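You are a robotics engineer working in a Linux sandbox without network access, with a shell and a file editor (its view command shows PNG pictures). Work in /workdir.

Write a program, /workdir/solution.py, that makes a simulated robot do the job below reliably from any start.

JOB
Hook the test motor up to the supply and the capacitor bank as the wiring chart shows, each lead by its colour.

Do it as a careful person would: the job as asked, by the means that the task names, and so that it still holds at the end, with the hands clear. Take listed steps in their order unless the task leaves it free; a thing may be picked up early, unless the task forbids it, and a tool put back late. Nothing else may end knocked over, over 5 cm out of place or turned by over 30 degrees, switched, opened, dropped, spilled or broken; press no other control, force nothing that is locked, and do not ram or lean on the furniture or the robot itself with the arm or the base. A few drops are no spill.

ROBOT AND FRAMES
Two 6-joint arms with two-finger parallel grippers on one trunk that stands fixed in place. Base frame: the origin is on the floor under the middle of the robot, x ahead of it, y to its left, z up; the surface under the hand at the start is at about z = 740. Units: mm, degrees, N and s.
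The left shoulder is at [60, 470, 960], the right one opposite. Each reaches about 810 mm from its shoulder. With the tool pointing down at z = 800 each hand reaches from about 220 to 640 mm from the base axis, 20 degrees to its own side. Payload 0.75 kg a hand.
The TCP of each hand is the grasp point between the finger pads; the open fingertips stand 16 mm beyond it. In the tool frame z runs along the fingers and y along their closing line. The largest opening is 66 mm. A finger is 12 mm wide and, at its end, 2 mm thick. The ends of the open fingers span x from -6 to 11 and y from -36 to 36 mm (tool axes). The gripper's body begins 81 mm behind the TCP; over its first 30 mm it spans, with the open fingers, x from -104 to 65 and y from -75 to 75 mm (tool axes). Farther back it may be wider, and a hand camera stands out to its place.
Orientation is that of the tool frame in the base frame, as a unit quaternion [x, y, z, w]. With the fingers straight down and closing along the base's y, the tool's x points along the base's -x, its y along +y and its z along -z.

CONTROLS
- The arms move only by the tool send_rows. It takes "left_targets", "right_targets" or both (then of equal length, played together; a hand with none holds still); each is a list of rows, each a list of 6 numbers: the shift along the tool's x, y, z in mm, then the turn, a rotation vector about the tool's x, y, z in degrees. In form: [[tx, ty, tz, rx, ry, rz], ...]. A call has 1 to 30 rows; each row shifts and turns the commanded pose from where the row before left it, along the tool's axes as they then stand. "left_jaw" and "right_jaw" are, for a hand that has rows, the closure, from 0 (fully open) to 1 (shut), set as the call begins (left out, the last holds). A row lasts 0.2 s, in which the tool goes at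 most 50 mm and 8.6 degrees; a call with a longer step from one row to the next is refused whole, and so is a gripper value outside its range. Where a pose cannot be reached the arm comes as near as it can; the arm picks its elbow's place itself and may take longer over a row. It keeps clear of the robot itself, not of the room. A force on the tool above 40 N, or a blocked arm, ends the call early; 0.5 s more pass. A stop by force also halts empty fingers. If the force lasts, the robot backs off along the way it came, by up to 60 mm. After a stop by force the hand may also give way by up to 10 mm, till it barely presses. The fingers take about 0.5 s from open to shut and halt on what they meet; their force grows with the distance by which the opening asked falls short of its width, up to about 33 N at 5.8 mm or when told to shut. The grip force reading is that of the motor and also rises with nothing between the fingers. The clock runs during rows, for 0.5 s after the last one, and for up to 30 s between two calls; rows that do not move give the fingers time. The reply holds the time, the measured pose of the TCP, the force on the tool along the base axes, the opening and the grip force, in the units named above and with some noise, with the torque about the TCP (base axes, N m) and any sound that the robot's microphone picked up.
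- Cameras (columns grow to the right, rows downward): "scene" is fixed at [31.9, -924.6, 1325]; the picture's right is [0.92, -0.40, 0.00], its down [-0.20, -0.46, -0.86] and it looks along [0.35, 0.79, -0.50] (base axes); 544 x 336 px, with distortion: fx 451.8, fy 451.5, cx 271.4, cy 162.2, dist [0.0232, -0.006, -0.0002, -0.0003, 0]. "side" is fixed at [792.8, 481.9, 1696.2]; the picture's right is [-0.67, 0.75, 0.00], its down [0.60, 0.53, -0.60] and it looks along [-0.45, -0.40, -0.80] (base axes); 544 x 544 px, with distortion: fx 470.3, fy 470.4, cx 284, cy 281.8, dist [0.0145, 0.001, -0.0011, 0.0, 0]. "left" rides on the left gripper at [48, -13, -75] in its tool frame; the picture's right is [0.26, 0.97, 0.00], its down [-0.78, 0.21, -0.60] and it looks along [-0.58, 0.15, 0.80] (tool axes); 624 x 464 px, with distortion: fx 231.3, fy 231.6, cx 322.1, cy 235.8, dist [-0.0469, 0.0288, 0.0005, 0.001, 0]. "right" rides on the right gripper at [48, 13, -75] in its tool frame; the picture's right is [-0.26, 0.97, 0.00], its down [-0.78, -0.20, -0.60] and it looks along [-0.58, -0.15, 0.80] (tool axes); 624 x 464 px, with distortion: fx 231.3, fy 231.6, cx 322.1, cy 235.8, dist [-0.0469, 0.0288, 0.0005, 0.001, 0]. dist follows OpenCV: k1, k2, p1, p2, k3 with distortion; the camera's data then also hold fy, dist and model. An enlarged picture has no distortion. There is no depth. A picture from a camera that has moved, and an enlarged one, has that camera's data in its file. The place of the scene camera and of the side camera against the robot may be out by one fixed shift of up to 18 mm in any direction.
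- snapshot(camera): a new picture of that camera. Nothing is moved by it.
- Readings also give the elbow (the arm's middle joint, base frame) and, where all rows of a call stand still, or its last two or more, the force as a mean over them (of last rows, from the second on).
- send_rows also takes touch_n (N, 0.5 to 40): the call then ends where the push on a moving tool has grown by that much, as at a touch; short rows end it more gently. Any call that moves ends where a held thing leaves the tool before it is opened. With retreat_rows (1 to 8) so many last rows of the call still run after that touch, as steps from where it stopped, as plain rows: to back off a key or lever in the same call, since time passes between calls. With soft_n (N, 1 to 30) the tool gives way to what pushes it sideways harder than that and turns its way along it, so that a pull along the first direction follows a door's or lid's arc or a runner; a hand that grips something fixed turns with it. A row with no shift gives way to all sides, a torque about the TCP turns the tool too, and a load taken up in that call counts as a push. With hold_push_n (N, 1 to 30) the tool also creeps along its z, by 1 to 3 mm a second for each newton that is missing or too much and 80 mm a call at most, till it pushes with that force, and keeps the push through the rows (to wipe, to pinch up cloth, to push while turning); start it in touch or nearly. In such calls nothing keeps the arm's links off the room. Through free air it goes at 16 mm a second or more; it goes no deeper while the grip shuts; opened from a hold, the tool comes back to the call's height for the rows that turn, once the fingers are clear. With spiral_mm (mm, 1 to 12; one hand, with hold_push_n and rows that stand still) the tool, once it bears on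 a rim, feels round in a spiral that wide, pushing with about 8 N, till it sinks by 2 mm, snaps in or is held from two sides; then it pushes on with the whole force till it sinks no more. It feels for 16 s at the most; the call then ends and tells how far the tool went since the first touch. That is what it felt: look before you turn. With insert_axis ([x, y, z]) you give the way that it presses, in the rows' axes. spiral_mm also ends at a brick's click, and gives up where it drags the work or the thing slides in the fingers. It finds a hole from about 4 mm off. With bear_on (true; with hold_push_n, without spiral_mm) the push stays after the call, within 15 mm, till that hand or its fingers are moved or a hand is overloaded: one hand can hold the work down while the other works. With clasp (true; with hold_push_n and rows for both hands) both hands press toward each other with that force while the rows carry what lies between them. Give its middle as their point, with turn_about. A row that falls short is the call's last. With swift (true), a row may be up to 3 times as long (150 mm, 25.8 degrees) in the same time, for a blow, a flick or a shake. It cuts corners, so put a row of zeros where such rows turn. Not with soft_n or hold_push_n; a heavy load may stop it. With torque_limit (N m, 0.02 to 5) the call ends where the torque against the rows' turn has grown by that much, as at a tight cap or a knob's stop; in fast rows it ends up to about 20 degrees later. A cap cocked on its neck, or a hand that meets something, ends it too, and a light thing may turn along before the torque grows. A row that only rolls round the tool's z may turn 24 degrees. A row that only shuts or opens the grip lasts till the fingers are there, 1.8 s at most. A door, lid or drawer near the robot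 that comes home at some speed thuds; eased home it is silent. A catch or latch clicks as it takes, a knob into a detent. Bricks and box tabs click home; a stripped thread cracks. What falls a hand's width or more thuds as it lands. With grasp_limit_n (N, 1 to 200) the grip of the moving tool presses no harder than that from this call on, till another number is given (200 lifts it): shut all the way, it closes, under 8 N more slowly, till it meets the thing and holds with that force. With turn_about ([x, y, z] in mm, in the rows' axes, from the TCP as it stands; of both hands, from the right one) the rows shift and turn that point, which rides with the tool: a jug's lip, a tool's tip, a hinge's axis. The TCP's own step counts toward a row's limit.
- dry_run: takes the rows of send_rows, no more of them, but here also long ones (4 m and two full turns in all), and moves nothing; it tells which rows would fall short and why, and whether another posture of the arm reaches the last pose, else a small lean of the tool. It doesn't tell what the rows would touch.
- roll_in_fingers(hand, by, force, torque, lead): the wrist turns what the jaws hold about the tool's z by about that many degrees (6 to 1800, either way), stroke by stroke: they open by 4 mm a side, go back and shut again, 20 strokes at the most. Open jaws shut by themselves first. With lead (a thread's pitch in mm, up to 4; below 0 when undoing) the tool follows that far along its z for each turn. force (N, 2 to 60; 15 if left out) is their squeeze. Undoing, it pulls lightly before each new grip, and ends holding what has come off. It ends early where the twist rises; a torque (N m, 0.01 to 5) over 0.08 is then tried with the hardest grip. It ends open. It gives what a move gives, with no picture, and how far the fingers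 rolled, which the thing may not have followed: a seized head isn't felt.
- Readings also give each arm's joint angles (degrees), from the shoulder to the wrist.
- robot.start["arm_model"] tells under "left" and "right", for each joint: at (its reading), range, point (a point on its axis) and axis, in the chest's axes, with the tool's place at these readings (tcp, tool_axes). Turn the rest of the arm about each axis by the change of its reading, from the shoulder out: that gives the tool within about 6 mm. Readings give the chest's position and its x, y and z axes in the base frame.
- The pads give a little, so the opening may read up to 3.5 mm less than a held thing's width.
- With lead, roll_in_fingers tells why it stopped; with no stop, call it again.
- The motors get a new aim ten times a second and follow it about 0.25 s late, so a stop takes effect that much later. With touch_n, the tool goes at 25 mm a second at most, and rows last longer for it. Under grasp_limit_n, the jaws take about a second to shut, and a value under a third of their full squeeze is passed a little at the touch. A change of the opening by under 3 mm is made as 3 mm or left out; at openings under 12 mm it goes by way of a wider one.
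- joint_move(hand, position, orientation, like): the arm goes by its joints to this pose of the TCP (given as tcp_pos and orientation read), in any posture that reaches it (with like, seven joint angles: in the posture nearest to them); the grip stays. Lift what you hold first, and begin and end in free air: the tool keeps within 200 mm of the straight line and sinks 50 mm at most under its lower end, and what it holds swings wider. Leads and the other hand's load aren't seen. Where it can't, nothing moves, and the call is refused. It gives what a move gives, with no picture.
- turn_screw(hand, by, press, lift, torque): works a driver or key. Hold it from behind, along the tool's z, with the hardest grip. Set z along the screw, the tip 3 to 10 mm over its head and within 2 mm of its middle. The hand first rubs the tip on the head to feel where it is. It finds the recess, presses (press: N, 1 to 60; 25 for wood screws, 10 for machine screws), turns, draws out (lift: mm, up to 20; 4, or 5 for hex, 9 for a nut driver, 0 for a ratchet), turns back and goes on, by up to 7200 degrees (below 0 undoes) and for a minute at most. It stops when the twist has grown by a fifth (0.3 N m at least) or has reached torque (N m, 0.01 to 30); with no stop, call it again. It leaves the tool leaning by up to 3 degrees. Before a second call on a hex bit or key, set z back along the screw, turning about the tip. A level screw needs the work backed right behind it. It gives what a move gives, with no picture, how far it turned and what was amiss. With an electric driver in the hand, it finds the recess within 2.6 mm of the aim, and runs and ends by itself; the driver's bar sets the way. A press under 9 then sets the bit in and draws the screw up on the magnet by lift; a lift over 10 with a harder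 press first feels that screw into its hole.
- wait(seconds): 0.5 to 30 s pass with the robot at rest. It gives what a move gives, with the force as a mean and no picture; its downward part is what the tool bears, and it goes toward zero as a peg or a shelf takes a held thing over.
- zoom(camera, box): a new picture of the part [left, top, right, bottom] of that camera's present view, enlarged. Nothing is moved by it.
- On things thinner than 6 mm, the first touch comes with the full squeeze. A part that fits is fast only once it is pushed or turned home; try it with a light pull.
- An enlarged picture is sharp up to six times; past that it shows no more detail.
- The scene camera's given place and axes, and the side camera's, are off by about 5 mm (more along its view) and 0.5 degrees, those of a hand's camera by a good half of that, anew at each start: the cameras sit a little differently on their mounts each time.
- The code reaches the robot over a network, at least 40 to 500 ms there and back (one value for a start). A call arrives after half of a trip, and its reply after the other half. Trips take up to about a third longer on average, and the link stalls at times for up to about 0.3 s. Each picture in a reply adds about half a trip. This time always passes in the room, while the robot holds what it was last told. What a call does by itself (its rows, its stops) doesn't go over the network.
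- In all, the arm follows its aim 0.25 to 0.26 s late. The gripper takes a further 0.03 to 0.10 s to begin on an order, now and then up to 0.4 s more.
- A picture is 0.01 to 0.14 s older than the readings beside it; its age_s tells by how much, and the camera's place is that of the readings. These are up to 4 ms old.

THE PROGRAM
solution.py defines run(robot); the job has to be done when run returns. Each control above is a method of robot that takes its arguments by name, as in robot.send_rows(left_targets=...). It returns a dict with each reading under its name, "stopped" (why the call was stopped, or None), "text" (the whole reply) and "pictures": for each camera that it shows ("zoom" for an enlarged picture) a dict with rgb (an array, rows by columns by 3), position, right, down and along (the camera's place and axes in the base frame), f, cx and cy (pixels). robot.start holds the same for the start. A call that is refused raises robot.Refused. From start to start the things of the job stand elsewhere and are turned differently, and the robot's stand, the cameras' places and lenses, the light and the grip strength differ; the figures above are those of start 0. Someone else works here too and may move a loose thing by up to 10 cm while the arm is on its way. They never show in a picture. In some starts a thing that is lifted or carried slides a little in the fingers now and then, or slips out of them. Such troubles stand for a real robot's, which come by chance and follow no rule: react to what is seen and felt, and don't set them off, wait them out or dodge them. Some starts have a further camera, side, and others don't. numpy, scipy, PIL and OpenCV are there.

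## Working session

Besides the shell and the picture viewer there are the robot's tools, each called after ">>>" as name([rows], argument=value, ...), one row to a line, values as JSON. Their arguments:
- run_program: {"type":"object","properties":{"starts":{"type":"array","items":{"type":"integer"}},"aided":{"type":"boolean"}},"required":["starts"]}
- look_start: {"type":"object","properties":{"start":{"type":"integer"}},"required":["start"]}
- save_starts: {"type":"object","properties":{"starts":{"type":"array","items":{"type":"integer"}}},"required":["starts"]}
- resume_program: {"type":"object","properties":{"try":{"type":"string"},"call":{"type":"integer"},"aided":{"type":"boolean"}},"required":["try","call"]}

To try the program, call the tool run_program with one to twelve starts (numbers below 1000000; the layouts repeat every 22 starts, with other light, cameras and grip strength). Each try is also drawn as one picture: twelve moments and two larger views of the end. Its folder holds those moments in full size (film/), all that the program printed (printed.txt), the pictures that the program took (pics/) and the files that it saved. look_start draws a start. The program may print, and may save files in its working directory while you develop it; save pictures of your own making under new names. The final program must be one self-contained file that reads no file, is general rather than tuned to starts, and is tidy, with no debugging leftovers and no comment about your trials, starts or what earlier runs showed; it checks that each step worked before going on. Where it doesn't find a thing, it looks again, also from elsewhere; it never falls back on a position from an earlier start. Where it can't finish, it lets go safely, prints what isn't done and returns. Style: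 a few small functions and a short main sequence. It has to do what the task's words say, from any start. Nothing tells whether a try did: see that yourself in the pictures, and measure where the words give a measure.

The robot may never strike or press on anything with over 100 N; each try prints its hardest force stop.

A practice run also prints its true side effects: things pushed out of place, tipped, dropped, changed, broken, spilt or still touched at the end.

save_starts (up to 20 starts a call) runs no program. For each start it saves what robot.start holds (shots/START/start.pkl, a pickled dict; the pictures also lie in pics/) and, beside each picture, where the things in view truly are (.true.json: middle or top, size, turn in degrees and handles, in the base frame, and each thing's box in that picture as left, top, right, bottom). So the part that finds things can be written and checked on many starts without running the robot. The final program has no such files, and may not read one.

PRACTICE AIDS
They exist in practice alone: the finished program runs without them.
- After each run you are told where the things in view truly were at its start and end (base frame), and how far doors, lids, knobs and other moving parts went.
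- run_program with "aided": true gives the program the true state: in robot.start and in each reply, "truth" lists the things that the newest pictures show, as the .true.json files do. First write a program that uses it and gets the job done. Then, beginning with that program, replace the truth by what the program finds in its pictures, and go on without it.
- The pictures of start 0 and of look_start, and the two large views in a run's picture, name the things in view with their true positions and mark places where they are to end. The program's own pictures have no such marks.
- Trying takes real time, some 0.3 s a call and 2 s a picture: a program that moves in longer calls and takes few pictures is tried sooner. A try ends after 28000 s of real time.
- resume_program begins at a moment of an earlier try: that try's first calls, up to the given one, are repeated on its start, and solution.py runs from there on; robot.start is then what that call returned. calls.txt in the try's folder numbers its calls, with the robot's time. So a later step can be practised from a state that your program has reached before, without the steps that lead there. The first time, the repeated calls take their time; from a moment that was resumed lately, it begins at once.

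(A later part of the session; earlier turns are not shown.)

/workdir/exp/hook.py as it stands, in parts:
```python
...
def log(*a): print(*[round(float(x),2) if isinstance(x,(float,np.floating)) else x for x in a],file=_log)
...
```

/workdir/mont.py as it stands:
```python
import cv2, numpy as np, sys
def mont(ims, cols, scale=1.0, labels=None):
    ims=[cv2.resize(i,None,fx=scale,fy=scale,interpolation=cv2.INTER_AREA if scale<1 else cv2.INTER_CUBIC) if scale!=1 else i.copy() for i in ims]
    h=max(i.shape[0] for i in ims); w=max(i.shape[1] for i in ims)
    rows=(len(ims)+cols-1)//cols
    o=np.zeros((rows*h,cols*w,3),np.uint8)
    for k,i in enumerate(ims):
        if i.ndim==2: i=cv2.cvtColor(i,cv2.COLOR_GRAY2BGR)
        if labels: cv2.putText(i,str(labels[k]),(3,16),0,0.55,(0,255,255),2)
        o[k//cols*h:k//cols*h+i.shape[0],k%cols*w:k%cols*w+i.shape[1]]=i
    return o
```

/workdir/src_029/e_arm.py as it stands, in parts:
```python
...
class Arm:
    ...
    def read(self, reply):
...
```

View /workdir/v/a.png

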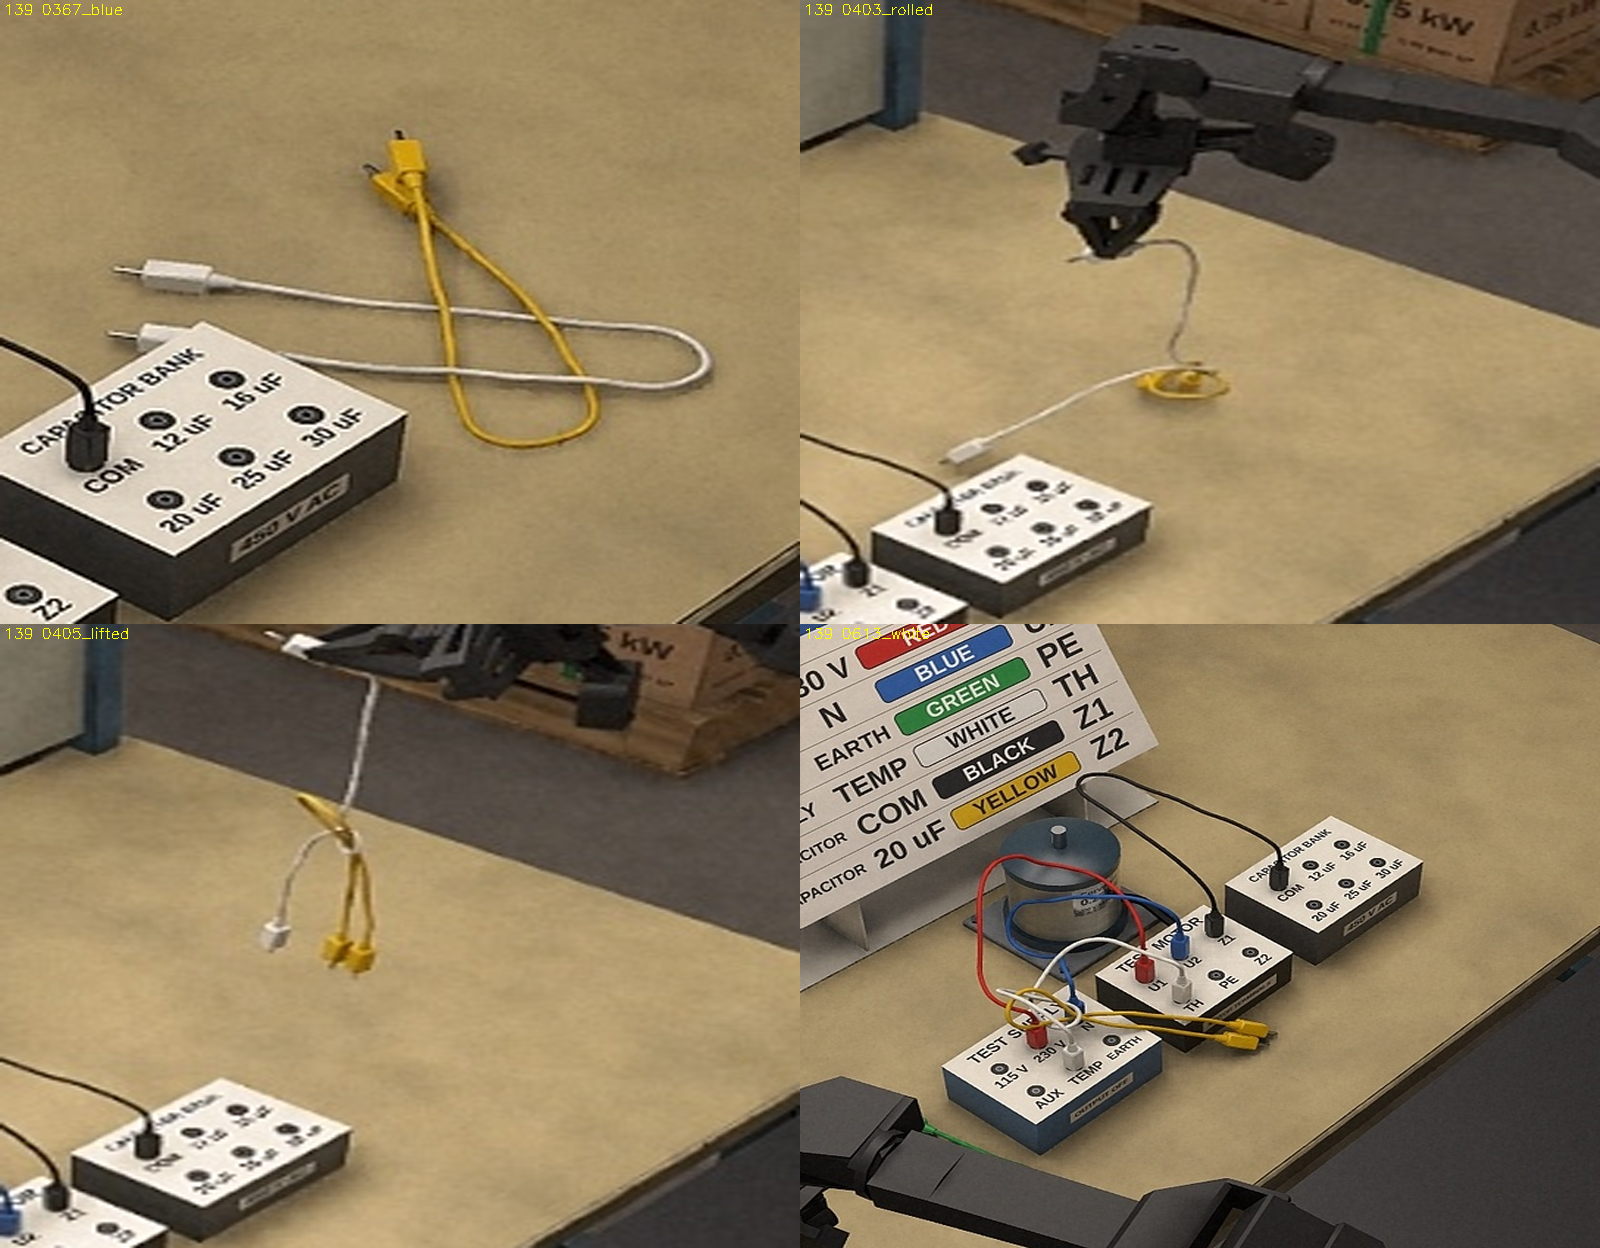

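```bash
cd /workdir; ls shots | tr '\n' ' '; ls shots/7/pics; cat src/b_view.py src/c_find.py
```

```text
0 1 10 11 12 13 14 15 16 17 18 19 2 20 21 22 23 24 25 3 4 44 45 5 6 7 8 9 000_left.json
000_left.png
000_left.true.json
000_right.json
000_right.png
000_right.true.json
000_scene.json
000_scene.png
000_scene.true.json
000_side.json
000_side.png
000_side.true.json


class View:
    """A picture with its camera's pose, as the arm's readings have it."""

    def __init__(self, picture, camera=None, hand=None, gap=None, tint=None):
        self.picture, self.hand, self.gap, self.tint, self.maps = picture, hand, gap, tint, {}
        self.camera = camera_pose(picture) if camera is None else camera
        self.size = np.array(picture["rgb"].shape[1::-1])
        logs = np.log(cv2.GaussianBlur(picture["rgb"].astype(np.float32), (0, 0), 0.8) + 6)
        self.tones = logs @ np.float32([[1, -0.5, 1 / 3], [-1, -0.5, 1 / 3], [0, 1, 1 / 3]])
        self.hidden = np.zeros(logs.shape[:2], np.float32)
        if hand is not None:
            self.hide(finger(gap, 1) + finger(gap, -1), [hand])

    def project(self, points):
        local = (points - self.camera[:3, 3]) @ self.camera[:3, :3]
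        depth = np.maximum(local[..., 2], 1)
        x, y = local[..., 0] / depth, local[..., 1] / depth
        p = self.picture
        if "dist" in p:
            k1, k2, p1, p2, _ = p["dist"]
            r = np.minimum(x * x + y * y, 4)
            gain = 1 + k1 * r + k2 * r * r
            x, y = x * gain + 2 * p1 * x * y + p2 * (r + 2 * x * x), y * gain + p1 * (r + 2 * y * y) + 2 * p2 * x * y
        return np.stack([p["f"] * x + p["cx"], p.get("fy", p["f"]) * y + p["cy"]], -1)

    def cover(self, parts):
        """The pixels that these convex pieces cover."""
        mask = np.zeros(self.size[::-1], np.float32)
        for part in parts:
            corners = self.project(part).clip(-2e4, 2e4).astype(np.int32)
            cv2.fillConvexPoly(mask, cv2.convexHull(corners), 1)
        return mask

    def hide(self, parts, poses):
        """Leaves out of all searches what a shape covers at these poses."""
        self.hidden = np.maximum(self.hidden, self.cover([place(pose, part) for pose in poses for part in parts]))

    def likeness(self, colour):
        if colour not in self.maps:
            self.maps[colour] = colour_map(self, colour, self.tint)
        return self.maps[colour]

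    def pixels_per_mm(self, point):
        return self.picture["f"] / max((point - self.camera[:3, 3]) @ self.camera[:3, 2], 1)


def camera_pose(picture):
    axes = np.c_[picture["right"], picture["down"], picture["along"]]
    return frame(Rotation.from_matrix(axes).as_matrix(), picture["position"])


def sample(image, pixels, outside=0):
    return cv2.remap(image, np.float32(pixels), None, cv2.INTER_LINEAR, borderValue=(outside,) * 3)


def outline(view, parts, pose, spacing):
    """Points on the visible silhouette of convex pieces, their outward normals in the picture, and their pieces."""
    hulls = [view.project(place(pose, part)).astype(np.float32) for part in parts]
    order = [cv2.convexHull(hull, returnPoints=False)[:, 0] for hull in hulls]
    points, normals, pieces = [], [], []
    for k, (part, hull, ring_order) in enumerate(zip(parts, hulls, order)):
        corners, flat = part[np.r_[ring_order, ring_order[0]]], hull[np.r_[ring_order, ring_order[0]]]
        steps = np.diff(flat, axis=0)
        run = np.r_[0, np.cumsum(norm(steps, axis=1))]
        if run[-1] < 4:
            continue
        at = np.linspace(0, run[-1], int(np.clip(run[-1] / spacing, 8, 120)), endpoint=False) + 0.01
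        edge = np.searchsorted(run, at) - 1
        share = ((at - run[edge]) / (run[edge + 1] - run[edge]))[:, None]
        pixels = flat[edge] + share * steps[edge]
        free = np.ones(len(at), bool)
        for j, other in enumerate(hulls):
            if j != k and np.all(other.min(0) < flat.max(0) + 2) and np.all(other.max(0) > flat.min(0) - 2):
                free &= [cv2.pointPolygonTest(other[order[j]], (float(u), float(v)), True) < -1.5 for u, v in pixels]
        points.append((corners[edge] + share * (corners[edge + 1] - corners[edge]))[free])
        normals.append((steps[edge][:, ::-1] * (1, -1) / norm(steps[edge], axis=1)[:, None])[free])
        pieces.append(np.full(free.sum(), k))
    if not points:
        return np.zeros((0, 3)), np.zeros((0, 2)), np.zeros(0, int)
    return np.vstack(points), np.vstack(normals), np.concatenate(pieces)


def find_edges(view, points, normals, pieces, reach, strength):
    """For each outline point the best edge within reach (pixels) along its normal; NaN where there is none."""
    offsets = np.arange(-np.ceil(reach) - 3, np.ceil(reach) + 3.1, 0.5)
    pixels = view.project(points)
    lines = pixels[:, None] + offsets[:, None] * normals[:, None]
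    score = strength(view, lines, pieces)
    usable = ndimage.maximum_filter1d(sample(view.hidden, lines, 1), 11, axis=1) < 0.1
    peak = (score >= ndimage.maximum_filter1d(score, 5, axis=1)) & usable & (np.abs(offsets) <= reach)
    best = np.argmax(score * peak * (1 - 0.4 * (offsets / reach) ** 2), axis=1).clip(1, len(offsets) - 2)
    before, top, after = (score[np.arange(len(best)), best + k] for k in (-1, 0, 1))
    offset = offsets[best] + 0.25 * (after - before) / np.maximum(2 * top - before - after, 1e-6)
    found = peak[np.arange(len(best)), best] & (top > 1)
    return np.where(found, (pixels * normals).sum(1) + offset, np.nan), usable[:, len(offsets) // 2]


def fit_shape(views, parts, guess, spread, strength, reaches, start=None):
    """Moves a shape onto the edges in the views.

    The pose may leave the guess by about spread (mm and degrees, in the shape's axes); reaches are the search
    widths of the rounds in mm. Gives the pose, and for each piece the share of its visible outline on an edge.
    """
    spread = np.array(spread, float)
    x = np.zeros(6) if start is None else untwist(inv(guess) @ start) / spread
    for reach in reaches:
        pose, seen = guess @ twist(x * spread), []
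        for view in views:
            scale = np.median([view.pixels_per_mm(place(pose, part).mean(0)) for part in parts])
            points, normals, pieces = outline(view, parts, pose, max(scale, 2))
            if len(points):
                width = max(reach * scale, 2)
                goal, visible = find_edges(view, place(pose, points), normals, pieces, width, strength)
                seen.append((view, points[visible], normals[visible], goal[visible], pieces[visible], width))
        if not seen:
            return pose, np.zeros(len(parts))

        def misses(x):
            pose = guess @ twist(x * spread)
            return np.concatenate([((view.project(place(pose, points)) * normals).sum(1) - goal) / width
                                   for view, points, normals, goal, _, width in seen])

        for _ in range(5):
            miss = misses(x)
            good = np.isfinite(miss)
            slope = np.array([misses(x + 0.01 * e) - miss for e in np.eye(6)]).T[good] / 0.01
            weighted = slope.T * 3 / (1 + (miss[good] / 0.4) ** 2)
            x = x - np.linalg.solve(weighted @ slope + np.eye(6), weighted @ miss[good] + x)
    hit, pieces = np.abs(misses(x)) < 0.6, np.concatenate([s[4] for s in seen])
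    shares = np.bincount(pieces, hit, len(parts)) / np.maximum(np.bincount(pieces, minlength=len(parts)), 8)
    return guess @ twist(x * spread), shares


def dark_edge(view, lines, pieces=None):
    """Edge strength for things that are darker than what surrounds them."""
    bright = np.exp(sample(view.tones, lines)[..., 2])
    return ndimage.gaussian_filter1d(bright, 1.5, axis=1, order=1) / (bright.max(1, keepdims=True) * 0.01)


def plug_edge(colour):
    """Edge strength for a plug: its colour ends at the rim of body and boot, and the bare pin has any rim."""
    def strength(view, lines, pieces):
        change = norm(ndimage.gaussian_filter1d(sample(view.tones, lines), 1.5, axis=1, order=1) * (1, 1, 0.4), axis=2)
        rim = np.minimum(change, 0.02 + change / 4) / 0.006
        likeness = ndimage.uniform_filter1d(sample(view.likeness(colour), lines), 5, axis=1)
        inside = np.maximum(np.roll(likeness, 5, axis=1), 0.7 if colour == "white" else 0.1)
        body = dark_edge(view, lines) if colour == "black" else rim * (0.1 + inside * (1 - np.roll(likeness, -5, axis=1)))
        return np.where(pieces[:, None] == 1, 0.9 * rim, body)
    return strength


def ramp(value, low, high):
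    return np.clip((value - low) / (high - low), 0, 1)


def colour_map(view, colour, table):
    """How much each pixel looks like a lead of this colour, judged against the bench top's tint."""
    red, blue = view.tones[..., 0] - table[0], view.tones[..., 1] - table[1]
    bench = (np.abs(red) < 0.06) & (np.abs(blue) < 0.1)
    bright = view.tones[..., 2] - np.median(view.tones[..., 2][bench] if bench.mean() > 0.03 else view.tones[..., 2])
    grey = ramp(blue, 0.08, 0.2) * ramp(blue, 0.6, 0.45) * ramp(np.abs(red + 0.08), 0.25, 0.15)
    dim = ramp(blue, 0.02, 0.15) * ramp(blue, 0.6, 0.45) * ramp(np.abs(red), 0.35, 0.25)
    bluish = ramp(blue, 0.45, 0.65) * ramp(red, -0.12, -0.22)
    gloom, shade = (top - view.tones[..., 2] for top in np.percentile(view.tones[::4, ::4, 2], (90, 98)))
    sooty = ramp(gloom, 0.7, 1.1) * ramp(blue, -0.15, -0.05) * ramp(blue, 0.6, 0.45) * ramp(np.abs(red), 0.35, 0.25)
    return np.float32({
        "red": ramp(red, 0.2, 0.4),
        "blue": bluish * ramp(bright, -1.1, -0.8),  # the supply's sides are a darker blue
        "green": ramp(red, -0.22, -0.4) * ramp(blue, 0.5, 0.35),
        "yellow": ramp(blue, -0.12, -0.3) * ramp(red, 0.35, 0.25),
        "white": grey * ramp(bright, -0.25, -0.05),
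        "black": np.maximum(dim * ramp(bright, -0.25, -0.45), grey * ramp(bright, 0.2, 0.05)),  # its faces shine
        "dark": dim * ramp(bright, -0.25, -0.45),
        "sooty": sooty,
        "pale": dim * ramp(shade, 1.3, 0.9),
        "bluish": bluish,
    }[colour]) * (1 - view.hidden)


def top_view(view, image, low, high, z, scale, outside=0):
    """The image as seen from straight above on the plane at z, and that plane's points."""
    x, y = np.meshgrid(np.arange(low[0], high[0], 1 / scale), np.arange(low[1], high[1], 1 / scale), indexing="ij")
    points = np.stack([x, y, np.full_like(x, z)], -1)
    return sample(image, view.project(points), outside), points


def lying(position, heading):
    """The pose of a plug that lies flat, its pin toward the heading and its x up."""
    return shift(position) @ turn("z", heading) @ turn("y", 90) @ turn("z", 180)


PLUG_SPOTS = [(block((-9, -4.5, 0, 4.5, 9), (-4, 0, 4), (0,)), 1.0), (block((-16, -19, -22), (0,), (0,)), 0.4),
              (block((-8, 0, 8), (-12, 12), (0,)), -0.5), (block((19, 23), (-5, 5), (0,)), -0.4),
              (block((-21,), (-8, 8), (0,)), -0.2), (block((20, 24, 34), (0,), (0,)), -0.3)]


def spot_plugs(flat, points):
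    """Poses of plug-shaped patches in a view from above, with their scores."""
    thick = cv2.blur(flat, (9, 9))
    labels, count = ndimage.label(thick > 0.62)
    flat, found = cv2.GaussianBlur(flat, (0, 0), 1), []
    headings = np.arange(0, 360, 6)
    turns = np.array([turn("z", heading)[:2, :2] for heading in headings])
    for k, box in enumerate(ndimage.find_objects(labels), 1):
        cells = np.argwhere(labels[box] == k) + (box[0].start, box[1].start)
        if not 12 < len(cells) < 2500:
            continue
        cells = cells[np.all(cells % 2 == 0, axis=1)]
        if not len(cells):
            continue
        score = 0
        for spots, weight in PLUG_SPOTS:
            at = cells[:, None, None] + spots[:, :2] @ turns.transpose(0, 2, 1)
            score = score + weight * ndimage.map_coordinates(flat, np.moveaxis(at, -1, 0), order=1).mean(-1)
        while score.max() > 0.6:
            i, j = np.unravel_index(score.argmax(), score.shape)
            found.append((score[i, j], lying(points[tuple(cells[i])], headings[j])))
            local = (cells - cells[i]) @ turns[j]
            score[(np.abs(local[:, 0]) < 26) & (np.abs(local[:, 1]) < 12)] = 0
    return found


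def spot_lying(views, colour, middle, reach, floors):
    """Plugs of a colour that seem to lie on one of the floors near a point, as (score, pose), the best first."""
    spots = []
    raised = 5.5 if colour == "white" else 0.0  # of a white plug only the upper face shows well
    for floor in floors:
        tops = [top_view(view, view.likeness(colour), middle[:2] - reach, middle[:2] + reach, floor + 6.5 + raised, 1)
                for view in views]
        spots += spot_plugs(np.mean([flat for flat, _ in tops], axis=0), tops[0][1])
    return sorted([(score, shift(-raised * UP) @ pose) for score, pose in spots if score > 0.8], key=lambda s: -s[0])


def filled_with(views, colour, pose, part=0.8 * BODY):
    """How much of a part of a plug at this pose has a colour."""
    masks = [view.cover([place(pose, part)]) * (1 - view.hidden) for view in views]
    return np.mean([(view.likeness(colour) * mask).sum() / (mask.sum() + 1) for view, mask in zip(views, masks)])


def measure_lying(views, colour, score, guess, spread=(4, 3, 3, 6, 12, 10)):
    """The pose of a plug that was spotted, if its outline and its colour bear that out."""
    pose, shares = fit_shape(views, PLUG, guess, spread, plug_edge(colour), (3, 1.8, 1, 0.6))
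    own, dark = filled_with(views, colour, pose), filled_with(views, "dark", pose, BOOT * (0.7, 0.7, 1))
    log('    lying', colour, [v.n for v in views], pose[:3, 3], azimuth(pose[:, 2]), 'tilt', np.degrees(np.arcsin(pose[2, 2])), 'score', score, shares, own, dark)
    if score + shares @ (0.6, 0.15, 0.25) > 1.55 and shares[0] > 0.45 and own > 0.2 and (dark > 0.5) == (colour == "black"):
        return pose


# Spots on and round a hanging plug (along its axis, on beyond that in the picture, across, up), and what its colour counts there.
HANGING_SPOTS = [(np.array(list(product(*ranges)), float), weight) for *ranges, weight in (
    ((-11, -5, 0, 5, 11), (0,), (-5, 0, 5), (0,), 1.0), ((-18, -22, -25), (0,), (0,), (0,), 0.25),
    ((-26,), (0,), (0,), (5, 10, 16), 0.25), ((-12, 0, 12), (0,), (-11.5, 11.5), (0,), -0.6),
    ((14,), (9, 13), (-5, 5), (0,), -0.3), ((-14,), (-9, -16), (-7, 7), (0,), -0.3))]


def spot_hanging(views, colour, guess, spread):
    """The pose near the guess at which a plug on its cord best covers the colour, and its score."""
    spots = np.vstack([points for points, _ in HANGING_SPOTS])
    weights = np.concatenate([np.full(len(points), weight / len(points)) for points, weight in HANGING_SPOTS])
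    maps = [cv2.GaussianBlur(view.likeness(colour), (0, 0), view.pixels_per_mm(guess[:3, 3])) for view in views]

    def score(sixes, _):
        middles, ends = np.moveaxis(place(guess, moved(np.array([0 * UP, UP]), sixes)), 1, 0)
        total = 0
        for view, likeness in zip(views, maps):
            rays = unit(middles - view.camera[:3, 3])
            across = unit(np.cross(ends - middles, rays))
            axes = np.stack([ends - middles, np.cross(rays, across), across, UP + 0 * rays], 1)
            total += sample(likeness, view.project(middles[:, None] + spots @ axes)) @ weights / len(views)
        return total

    change, best = evolve(score, (*spread, 0), 0.015, 3000)
    return guess @ change, best


def measure_hanging(views, colour, guess, doubt):
    """The pose of a plug that hangs within some doubt (mm) of a guess, however it is tipped, and how well it shows."""
    tone = {"black": "sooty", "white": "pale", "blue": "bluish"}.get(colour, colour)
    edge, fits = plug_edge(colour if colour == "black" else tone), []
    for tipping in (8, 35):
        rough, score = spot_hanging(views, tone, guess, (*doubt, tipping, tipping))
        for yaw in (0, -30, 30):
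            pose, shares = fit_shape(views, PLUG, rough @ turn("z", yaw), (3, 3, 3, 8, 8, 15), edge, (3, 1.8, 1, 0.5, 0.3))
            fits.append((pose, 0.5 * score + shares @ (1, 0.3, 0.3)))
    pose, quality = max(fits, key=lambda fit: fit[1])
    log('    hanging', [v.n for v in views], pose[:3, 3], untwist(inv(guess) @ pose), 'quality', quality)
    return pose, quality


# The edges of a plug as they show from its x side: those that run along it, and those that run across.
LONG_EDGES = np.vstack([np.linspace(a, b, count) * (1, side, 1) for side in (1, -1) for a, b, count in (
    ((6.5, 5.05, -11), (6.5, 5.05, 11), 10), ((5.05, 6.5, -11), (5.05, 6.5, 11), 10),
    ((0, 1.8, 18), (0, 1.8, 25), 6), ((0, 4, -16.5), (0, 2.9, -23), 5))])
SHORT_EDGES = np.vstack([block((6.5,), np.linspace(-4, 4, 6), (-12.55, 12.55)), block((5.05,), np.linspace(-4, 4, 6), (-14, 14)),
                         block((0,), np.linspace(-0.4, 0.4, 6), (28,)), block((2.6,), (-1, 0, 1), (-24,))])


def edge_maps(flat, axis):
    """The edges that cross one axis of a picture, blurred less and less."""
    slope = norm(ndimage.gaussian_filter(flat, (2.5, 0.7, 0) if axis else (0.7, 2, 0), order=(1 - axis, axis, 0)), axis=2)
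    ridges = np.float32((slope >= ndimage.maximum_filter1d(slope, 3, axis=axis)) * slope / (slope + 0.02))
    return [cv2.GaussianBlur(ridges, (0, 0), blur) * blur * 2.5 for blur in np.maximum(2.5 * 0.8 ** np.arange(8), 1.2)]


def fit_held(view, meant):
    """The pose of a plug that may have slid or tipped between the fingers, and how well it shows."""
    z, y = np.meshgrid(np.arange(-36, 42, 1 / 6), np.arange(-16, 16, 1 / 6), indexing="ij")
    flat = sample(view.tones, view.project(place(meant, np.stack([0 * y + 5, y, z], -1))))
    eye, maps = place(inv(meant), view.camera[:3, 3]), (edge_maps(flat, 1), edge_maps(flat, 0))

    def fit(tilt):
        guess = shift(-3 * UP) @ turn("y", tilt) @ shift(3 * UP)

        def score(sixes, stage):
            rays = [place(guess, moved(points, sixes)) - eye for points in (LONG_EDGES, SHORT_EDGES)]
            hits = [sample(edges[stage], (eye + ray * (5 - eye[0]) / ray[..., :1] + (0, 16, 36))[..., 1:] * 6)
                    for edges, ray in zip(maps, rays)]
            return np.hstack(hits).mean(1) - 0.0006 * abs(tilt)

        change, best = evolve(score, (3, 1, 3.5, 1, 6, 1), 0.004, 900)
        return meant @ guess @ change, best

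    return max((fit(tilt) for tilt in (0, -12, 12, 28, -30, 48)), key=lambda item: item[1])
```

```bash
cd /workdir; cat > t81.py <<'E'
import sys,glob,cv2,numpy as np,pickle
from mont import mont
out=[]
for R in sys.argv[1:]:
    R='runs/'+R.replace('_','_start')
    L=open(R+'/log.txt').read().splitlines()
    for i,l in enumerate(L):
        if l.startswith('CHECKPOINT') and any(x.startswith(' plugs') for x in L[i+1:i+12]) and not any(x.startswith(('CHECKPOINT')) for x in L[i+1:i+2]):
            w=l.split(); n=int(w[-1])
            d=pickle.load(open(R+'/views/%03d.pkl'%n,'rb'))
            if d['caller']!='loose_view' or d['args']: continue
            im=cv2.imdecode(d['pic']['rgb'],1)[...,::-1].copy()
            if im.mean()<80: im=np.uint8((im/255.)**.6*255)
            im=im[:330,100:540].copy()
            cv2.putText(im,R.split('start')[1]+' v%d '%n+w[1],(3,14),0,.5,(0,255,255),1); out.append(im)
cv2.imwrite('v/a.png',mont(out[:16],4))
E
python3 t81.py 029_139 029_135
```

```text
(no output)
```

View /workdir/v/a.png

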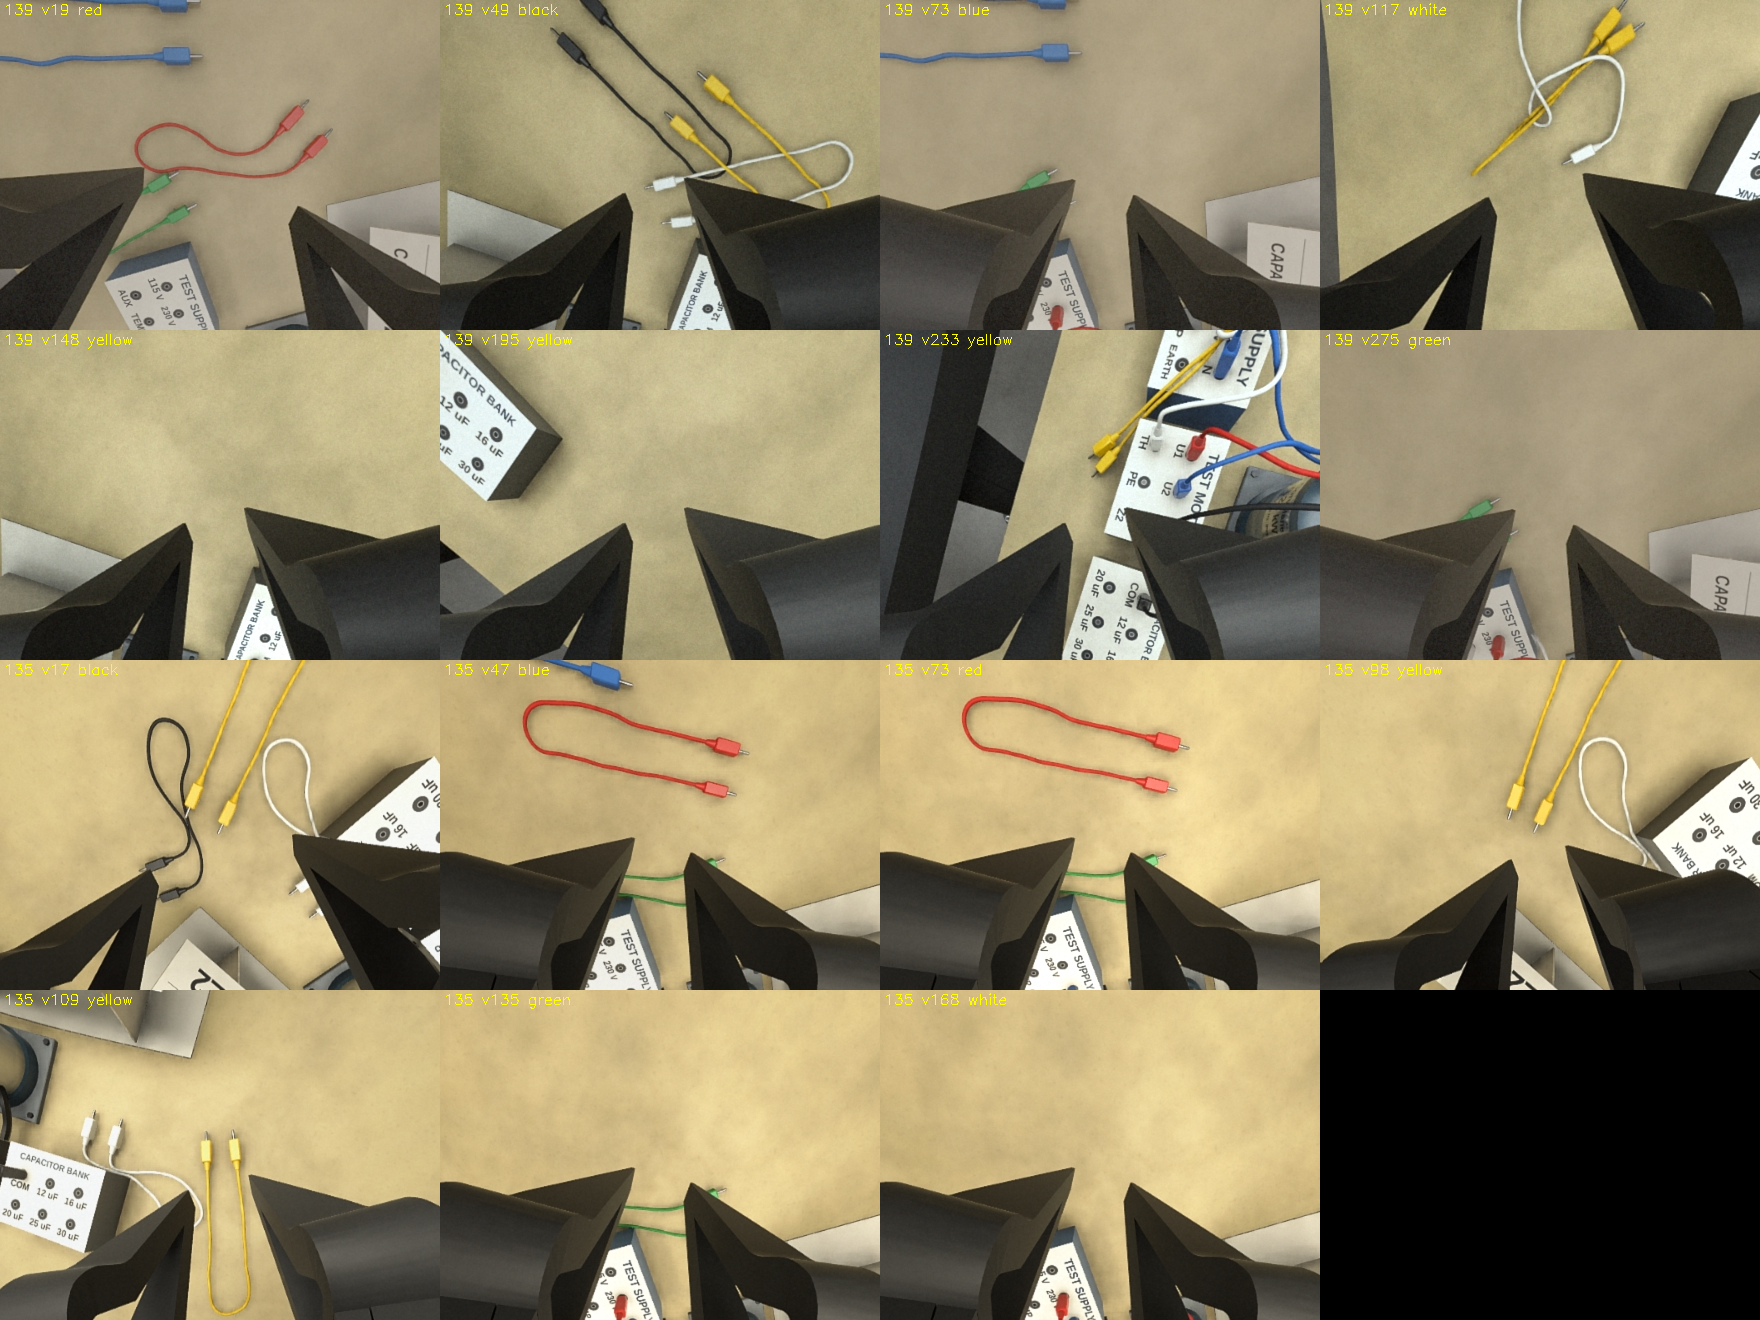

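```bash
cd /workdir; cat dev.py | head -60; sed -n 1,200p src/a_geom.py | head -120
```

```text
import glob,pickle,json,time,sys
exec(''.join(open(f).read() for f in sorted(glob.glob('/workdir/src/[a-y]_*.py'))))
from mont import mont
log=print
np.set_printoptions(precision=2,suppress=True,linewidth=200)
def draw(view,parts,pose,im=None,col=(255,0,255)):
    im=view.picture['rgb'][...,::-1].copy() if im is None else im
    for part in parts:
        h=cv2.convexHull((view.project(place(pose,part))*16).clip(-1e6,1e6).astype(np.int32)); cv2.polylines(im,[h],True,col,1,cv2.LINE_AA,4)
    return im
def crop(view,im,point,mm=40,out=260):
    u=view.project(np.array(point)); s=out/(2*mm*view.pixels_per_mm(np.array(point)))
    return cv2.warpAffine(im,np.array([[s,0,out/2-s*u[0]],[0,s,out/2-s*u[1]]]),(out,out))
def loadv(run,n):
    d=pickle.load(open(f'/workdir/runs/{run}/views/{n:03d}.pkl','rb')); d['pic']['rgb']=d['pic']['rgb'] if d['pic']['rgb'].ndim==3 else cv2.imdecode(d['pic']['rgb'],1); v=View(d['pic'],d['camera'],d['hand'],d['gap'],d['tint']); v.d=d; v.n=n; return v
def rpics(run,pat='*'): return [cv2.imread(f) for f in sorted(glob.glob(f'/workdir/runs/{run}/pics/{pat}.png')) if '/000_' not in f]
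from contextlib import suppress
from functools import partial
from itertools import permutations, product
from types import SimpleNamespace

import cv2
import numpy as np
from scipy import ndimage
from scipy.optimize import least_squares
from scipy.spatial.transform import Rotation

UP = np.array([0.0, 0.0, 1.0])
TABLE_Z = 740.0
RANDOM = np.random.default_rng(0)


class Setback(Exception):
    """A step did not work out and has to be begun again."""


class Stop(Setback):
    """The robot has ended a move early."""


def frame(rotation=np.eye(3), position=(0, 0, 0)):
    pose = np.eye(4)
    pose[:3, :3], pose[:3, 3] = rotation, position
    return pose


def shift(*vector):
    return frame(position=np.ravel(vector))


def turn(axis, degrees):
    c, s = np.cos(np.radians(degrees)), np.sin(np.radians(degrees))
    i, j = {"x": (1, 2), "y": (2, 0), "z": (0, 1)}[axis]
    pose = np.eye(4)
    pose[i, i], pose[i, j], pose[j, i], pose[j, j] = c, -s, s, c
    return pose


def twist(six):
    """The pose for a shift (mm) and a rotation vector (degrees)."""
    return frame(cv2.Rodrigues(np.radians(np.array(six[3:], float)))[0], six[:3])


def untwist(pose):
    return np.concatenate([pose[:3, 3], Rotation.from_matrix(pose[:3, :3]).as_rotvec(degrees=True)])


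def place(pose, points):
    return np.asarray(points) @ pose[:3, :3].T + pose[:3, 3]


def wrap(degrees):
    return (degrees + 180) % 360 - 180


def azimuth(vector):
    return np.degrees(np.arctan2(vector[1], vector[0]))


inv, norm = np.linalg.inv, np.linalg.norm


def unit(vectors):
    return vectors / norm(vectors, axis=-1, keepdims=True)


def block(xs, ys, zs):
    return np.array([(x, y, z) for x in xs for y in ys for z in zs], float)


def ring(radius, z, corners=16):
    a = np.linspace(0, 2 * np.pi, corners, endpoint=False)
    return np.c_[radius * np.cos(a), radius * np.sin(a), np.full(corners, z)]


def moved(points, sixes):
    """The points under each of many twists."""
    return points @ Rotation.from_rotvec(sixes[:, 3:], degrees=True).as_matrix().transpose(0, 2, 1) + sixes[:, None, :3]


def evolve(score, spread, caution, count=2000):
    """The twist within about a spread that scores best, and its score; the search narrows from stage to stage."""
    x = RANDOM.normal(size=(5 * count, 6))
    for stage in range(8):
        total = score(x * spread, stage) - caution * (x ** 2).sum(1)
        best = x[np.argsort(-total)[:max(count // 12 >> stage, 10)]]
        x = RANDOM.choice(best, count) + RANDOM.normal(size=(count, 6)) * RANDOM.random((count, 1)) * 0.5 * 0.67 ** stage
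        x[0] = best[0]
    return twist(best[0] * spread), total.max()


# A plug's frame lies in the middle of its body, with z along the pin.
BODY = np.vstack([block((-6.5, 6.5), (-5, 5), (-12.5, 12.5)), block((-5, 5), (-6.5, 6.5), (-12.5, 12.5)),
                  block((-5, 5), (-5, 5), (-14, 14))])
PIN = np.vstack([ring(1.85, 14), ring(1.85, 26), ring(1.1, 28)])
BOOT = np.vstack([ring(4.3, -14), ring(2.8, -24)])
PLUG = [BODY, PIN, BOOT]


def finger(gap, side):
    """One finger as convex pieces in the tool frame."""
    tip = np.vstack([block((6.5, -6), (0, 2), (17,)), block((14, -13), (0, 17), (-20,))])
    root = np.vstack([tip[4:], block((20, -15), (3, 33), (-30,)), block((20, -22), (6, 40), (-45, -68))])
    return [(part + (0, gap / 2, 0)) * (1, side, 1) for part in (tip, root)]
```

```bash
cd /workdir; cat src/e_arm.py
```

```text
# How far each joint comes to rest from its command (degrees), and its stiffness (N m per radian).
SAG = np.array([0.0, 1.0, 0.4, 0.0, 0.2, 0.0])
SLACK = np.array([0.08, 0.55, 0.27, 0.0, 0.1, 0.0])
STIFFNESS = np.array([60.0, 230.0, 250.0, 70.0, 135.0, 30.0])


class Arm:
    """One arm with its camera. Joint angles are as read; poses are true ones, once the arm is calibrated."""

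    def __init__(self, robot, name):
        self.robot, self.name, self.side = robot, name, 1 if name == "left" else -1
        model = robot.start["arm_model"][name]
        shoulder, elbow, wrist = (np.array(model["point"][k]) for k in (1, 3, 5))
        self.shoulder = shoulder + np.round(robot.start["chest position"])
        self.upper, self.fore, self.reach = norm(elbow - shoulder), norm(wrist - elbow), norm(model["tcp"] - wrist)
        self.crook = np.degrees(np.arccos((elbow - shoulder)[2] / self.upper)) * np.sign(
            (elbow - shoulder)[:2] @ (wrist - shoulder)[:2]) - model["at"][1]
        self.low, self.high = np.delete(np.array(model["range"]), 2, 0).T
        self.high[2] = 159  # folded further, the forearm would meet the upper arm
        self.errors, self.tint, self.heard = np.zeros(12), None, ""
        self.held, self.meant = None, None  # a plug's pose in the tool frame, as last seen and as the grip was meant
        self.firm = False  # whether the grip is one for plugging in
        self.read(robot.start)
        self.command = self.joints - SAG
        self.lens = robot.start["pictures"][name]
        self.given_mount = inv(self.read_pose) @ camera_pose(self.lens)

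    def read(self, reply):
        name = self.name
        self.read_pose = frame(Rotation.from_quat(reply[name + "_orientation"]).as_matrix(), reply[name + "_tcp_pos"])
        self.joints = self.sharpen(np.delete(np.array(reply[name + "_joint angles"], float), 2), self.read_pose)
        self.gap = reply[name + "_finger_gap"]
        self.force = np.array(reply.get(name + "_mean force", reply[name + "_wrist_force"]))
        self.heard += "".join(line for line in reply["text"].splitlines() if line.startswith("heard"))
        self.reply = reply

    @property
    def pose(self):
        return self.forward(self.joints)

    @property
    def mount(self):
        return self.given_mount @ twist(self.errors[6:])

    def chain(self, q):
        s = -self.side
        base = shift(self.shoulder) @ turn("z", s * q[0])
        elbow = base @ turn("y", q[1] + self.crook) @ shift(0, 0, self.upper) @ turn("y", q[2] - self.crook)
        wrist = elbow @ shift(0, 0, self.fore) @ turn("z", s * q[3]) @ turn("y", q[4]) @ turn("z", s * q[5])
        return wrist @ shift(0, 0, self.reach)

    def forward(self, q):
        return self.chain(q + self.errors[:6])

    def jacobian(self, q, point=np.eye(4)):
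        """How a frame that rides on the tool shifts and turns along its own axes, per degree of each joint."""
        back = inv(self.chain(q) @ point)
        return np.array([untwist(back @ self.chain(q + 0.01 * e) @ point) for e in np.eye(6)]).T / 0.01

    def sharpen(self, q, pose):
        """Rounded joint angles, refined by the pose that was read with them."""
        slope = self.jacobian(q)
        return q + np.linalg.solve(slope.T @ slope + np.eye(6), slope.T @ untwist(inv(self.chain(q)) @ pose))

    def solve(self, pose):
        """The joint angles for a pose with the wrist bent forward, whether or not the arm can take them."""
        x, y, z = pose[:3, 3] - pose[:3, 2] * self.reach - self.shoulder
        far, s = np.clip(norm((x, y, z)), 120, self.upper + self.fore - 0.1), -self.side
        waist, slope = azimuth((x, y)), np.degrees(np.arctan2(np.hypot(x, y), z))
        lift = np.degrees(np.arccos((self.upper ** 2 + far ** 2 - self.fore ** 2) / (2 * self.upper * far)))
        drop = np.degrees(np.arccos((self.fore ** 2 + far ** 2 - self.upper ** 2) / (2 * self.fore * far)))
        m = (turn("z", waist) @ turn("y", slope + drop))[:3, :3].T @ pose[:3, :3]
        roll, bend, spin = azimuth(m[:, 2]), np.degrees(np.arccos(np.clip(m[2, 2], -1, 1))), azimuth(m[2] * (-1, 1, 1))
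        return wrap(np.array([s * waist, slope - lift - self.crook, lift + drop + self.crook, s * roll, bend, s * spin])
                    - self.errors[:6])

    def postures(self, pose, margin=4):
        """The joint angles that reach a pose with a margin to all limits, in a list that is empty if there are none."""
        q, far = self.solve(pose), norm(pose[:3, 3] - pose[:3, 2] * self.reach - self.shoulder)
        free = min((q - self.low).min(), (self.high - q).min(), q[4] / 1.5, self.upper + self.fore - far)
        return [q] if free > margin else []

    def toward(self, pose, q=None, point=np.eye(4), weights=(1, 1, 1, 3, 3, 3)):
        """The joint angles near q that bring a frame riding on the tool as close as they can to a pose."""
        q = self.joints if q is None else q
        weights, effort = np.array(weights, float), np.diag([0.1, 0.1, 0.1, 0.3, 0.3, 0.3]) ** 2
        for _ in range(6):
            slope = self.jacobian(q + self.errors[:6], point) * weights[:, None]
            miss = untwist(inv(self.forward(q) @ point) @ pose) * weights
            step = np.linalg.solve(slope.T @ slope + effort, slope.T @ miss)
            q = np.clip(q + step / max(np.abs(step).max() / 15, 1), self.low + 1, self.high - 1)
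            if np.abs(step).max() < 0.05:
                break
        return q

    def displaced(self, q, vector):
        """These joint angles with the tool moved by a vector and the wrist's joints as they are."""
        goal, q = self.forward(q)[:3, 3] + vector, q.copy()
        for _ in range(6):
            pose = self.forward(q)
            slope = pose[:3, :3] @ self.jacobian(q + self.errors[:6])[:3, :3]
            q[:3] += np.linalg.solve(slope.T @ slope + 0.05 * np.eye(3), slope.T @ (goal - pose[:3, 3])).clip(-15, 15)
            q[1:3] = np.clip(q[1:3], (self.low[1] + 4, self.crook + 10), self.high[1:3] - 4)
        return q

    def give(self, point):
        """How far a point that rides on the tool yields for each newton with which it is pushed up."""
        slope = np.degrees((self.pose @ point)[:3, :3] @ self.jacobian(self.joints + self.errors[:6], point)[:3])
        return slope @ (slope[2] / STIFFNESS) / 1000

    def check(self):
        if self.reply["stopped"]:
            self.command = self.joints
            raise Stop(self.reply["stopped"])

    def rows_to(self, end, speed):
        """How many rows it takes to bring the command to these joint angles."""
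        line = np.linspace(self.command, end, 9)
        steps = np.array([untwist(inv(self.chain(a)) @ self.chain(b)) for a, b in zip(line, line[1:])])
        return 1 + int(8 * max(norm(steps[:, :3], axis=1).max() / speed * 5, norm(steps[:, 3:], axis=1).max() / 8,
                               np.abs(line[1] - line[0]).max() / 12))

    def commands(self, path):
        """The commands for a path; in the last, each joint is told to go on by what will hold it back."""
        way = path[-1] - (path[-2] if len(path) > 1 else self.joints)
        last = np.where((np.abs(way) < 0.04) & (len(path) == 1), self.command, path[-1] - SAG + np.sign(way) * SLACK)
        return [q - SAG for q in path[:-1]] + [last]

    def move(self, *path, speed=200):
        move({self: path}, speed)

    def note_lag(self, before):
        """Brings the remembered command in line with where the free arm has come to rest."""
        way, lag = self.joints - before, self.joints - self.command - SAG
        self.command = self.joints - SAG - np.where(np.abs(way) > 0.1, -np.sign(way) * SLACK, lag.clip(-SLACK, SLACK))

    def swing(self, q):
        """Goes to these joint angles by the joints, whichever way the wrist is bent."""
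        pose, before = self.chain(q - SAG), self.joints
        try:
            self.read(self.robot.joint_move(hand=self.name, position=pose[:3, 3].tolist(), like=np.insert(q, 2, 0).tolist(),
                                            orientation=Rotation.from_matrix(pose[:3, :3]).as_quat().tolist()))
        except self.robot.Refused as refusal:
            raise Setback(refusal) from None
        self.check()
        self.command = q - SAG
        self.note_lag(before)

    def settle(self, pose, point=np.eye(4), within=1.0, speed=80, tries=4):
        """Brings a frame that rides on the tool to a nearby pose; gives the distance that is left."""
        for _ in range(tries):
            self.move(self.toward(pose, point=point), speed=speed)
            miss = norm((self.pose @ point - pose)[:3, 3])
            if miss < within:
                break
        return miss

    def bear(self, force, aim, point=np.eye(4)):
        """One step toward pushing with a force at a frame that rides on the tool, which is kept turned like the aim."""
        pose, slope = self.pose @ point, self.jacobian(self.joints + self.errors[:6], point)
        torque = np.degrees(slope[:3].T @ pose[:3, :3].T @ (force + self.force)) / 1000
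        tilt = untwist(inv(pose) @ aim) * (0, 0, 0, 0.8, 0.8, 0.8)
        upright = np.linalg.solve(slope.T @ slope + 0.03 * np.eye(6), slope.T @ tilt)
        with suppress(Setback):
            drive({self: [self.command + np.degrees(torque / STIFFNESS) + upright]}, speed=30)

    def grip(self, gap):
        self.held, self.firm = None, False
        for _ in range(3):
            with suppress(Setback):
                return send({self: np.zeros((3, 6))}, **{self.name + "_jaw": 1 - gap / 66})
        raise Setback("the fingers are held up")

    def look(self, point=None, width=None):
        """A picture from the hand's camera; with a point, enlarged to so many mm around it."""
        if point is None:
            picture = self.robot.snapshot(camera=self.name)["pictures"][self.name]
        else:
            whole = View(self.lens, self.pose @ self.mount)
            half = whole.size * np.clip(width * whole.pixels_per_mm(point) / whole.size[1], 1 / 6, 1) / 2
            middle = np.clip(whole.project(point), half, whole.size - half)
            box = np.r_[middle - half, middle + half].round().astype(int).tolist()
            picture = self.robot.zoom(camera=self.name, box=box)["pictures"]["zoom"]
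        self.joints = self.sharpen(self.joints, camera_pose(picture) @ inv(self.given_mount))
        return View(picture, self.pose @ self.mount, self.pose, self.gap, self.tint)


def send(rows, **options):
    """Plays rows on one arm or on both."""
    reply = next(iter(rows)).robot.send_rows(**{arm.name + "_targets": rows[arm].tolist() for arm in rows}, **options)
    for arm in rows:
        arm.read(reply)
        if reply["stopped"]:
            arm.command = arm.joints
    arm.check()


def drive(commands, speed):
    """Takes each arm's command through its joint angles, the arms keeping in step."""
    rows = {arm: [] for arm in commands}
    for ends in zip(*commands.values()):
        count = max(arm.rows_to(end, speed) for arm, end in zip(commands, ends))
        for arm, end in zip(commands, ends):
            poses = [arm.chain(q) for q in np.linspace(arm.command, end, count + 1)]
            rows[arm] += [untwist(inv(a) @ b) for a, b in zip(poses, poses[1:])]
            arm.command = end
    for parts in zip(*(np.array_split(steps, (len(steps) + 27) // 28) for steps in rows.values())):
        send({arm: np.vstack([part, np.zeros((2, 6))]) for arm, part in zip(rows, parts)})


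def move(paths, speed):
    """Takes each arm through its postures in free air."""
    before = {arm: path[-2] if len(path) > 1 else arm.joints for arm, path in paths.items()}
    drive({arm: arm.commands(path) for arm, path in paths.items()}, speed)
    for arm, path in paths.items():
        arm.note_lag(before[arm])
        if np.abs((arm.joints - path[-1]) * (1, 1, 1, 1, 3, 1)).max() > 60:
            log('  flipped', arm.joints, path[-1])
            arm.swing(path[-1])
```

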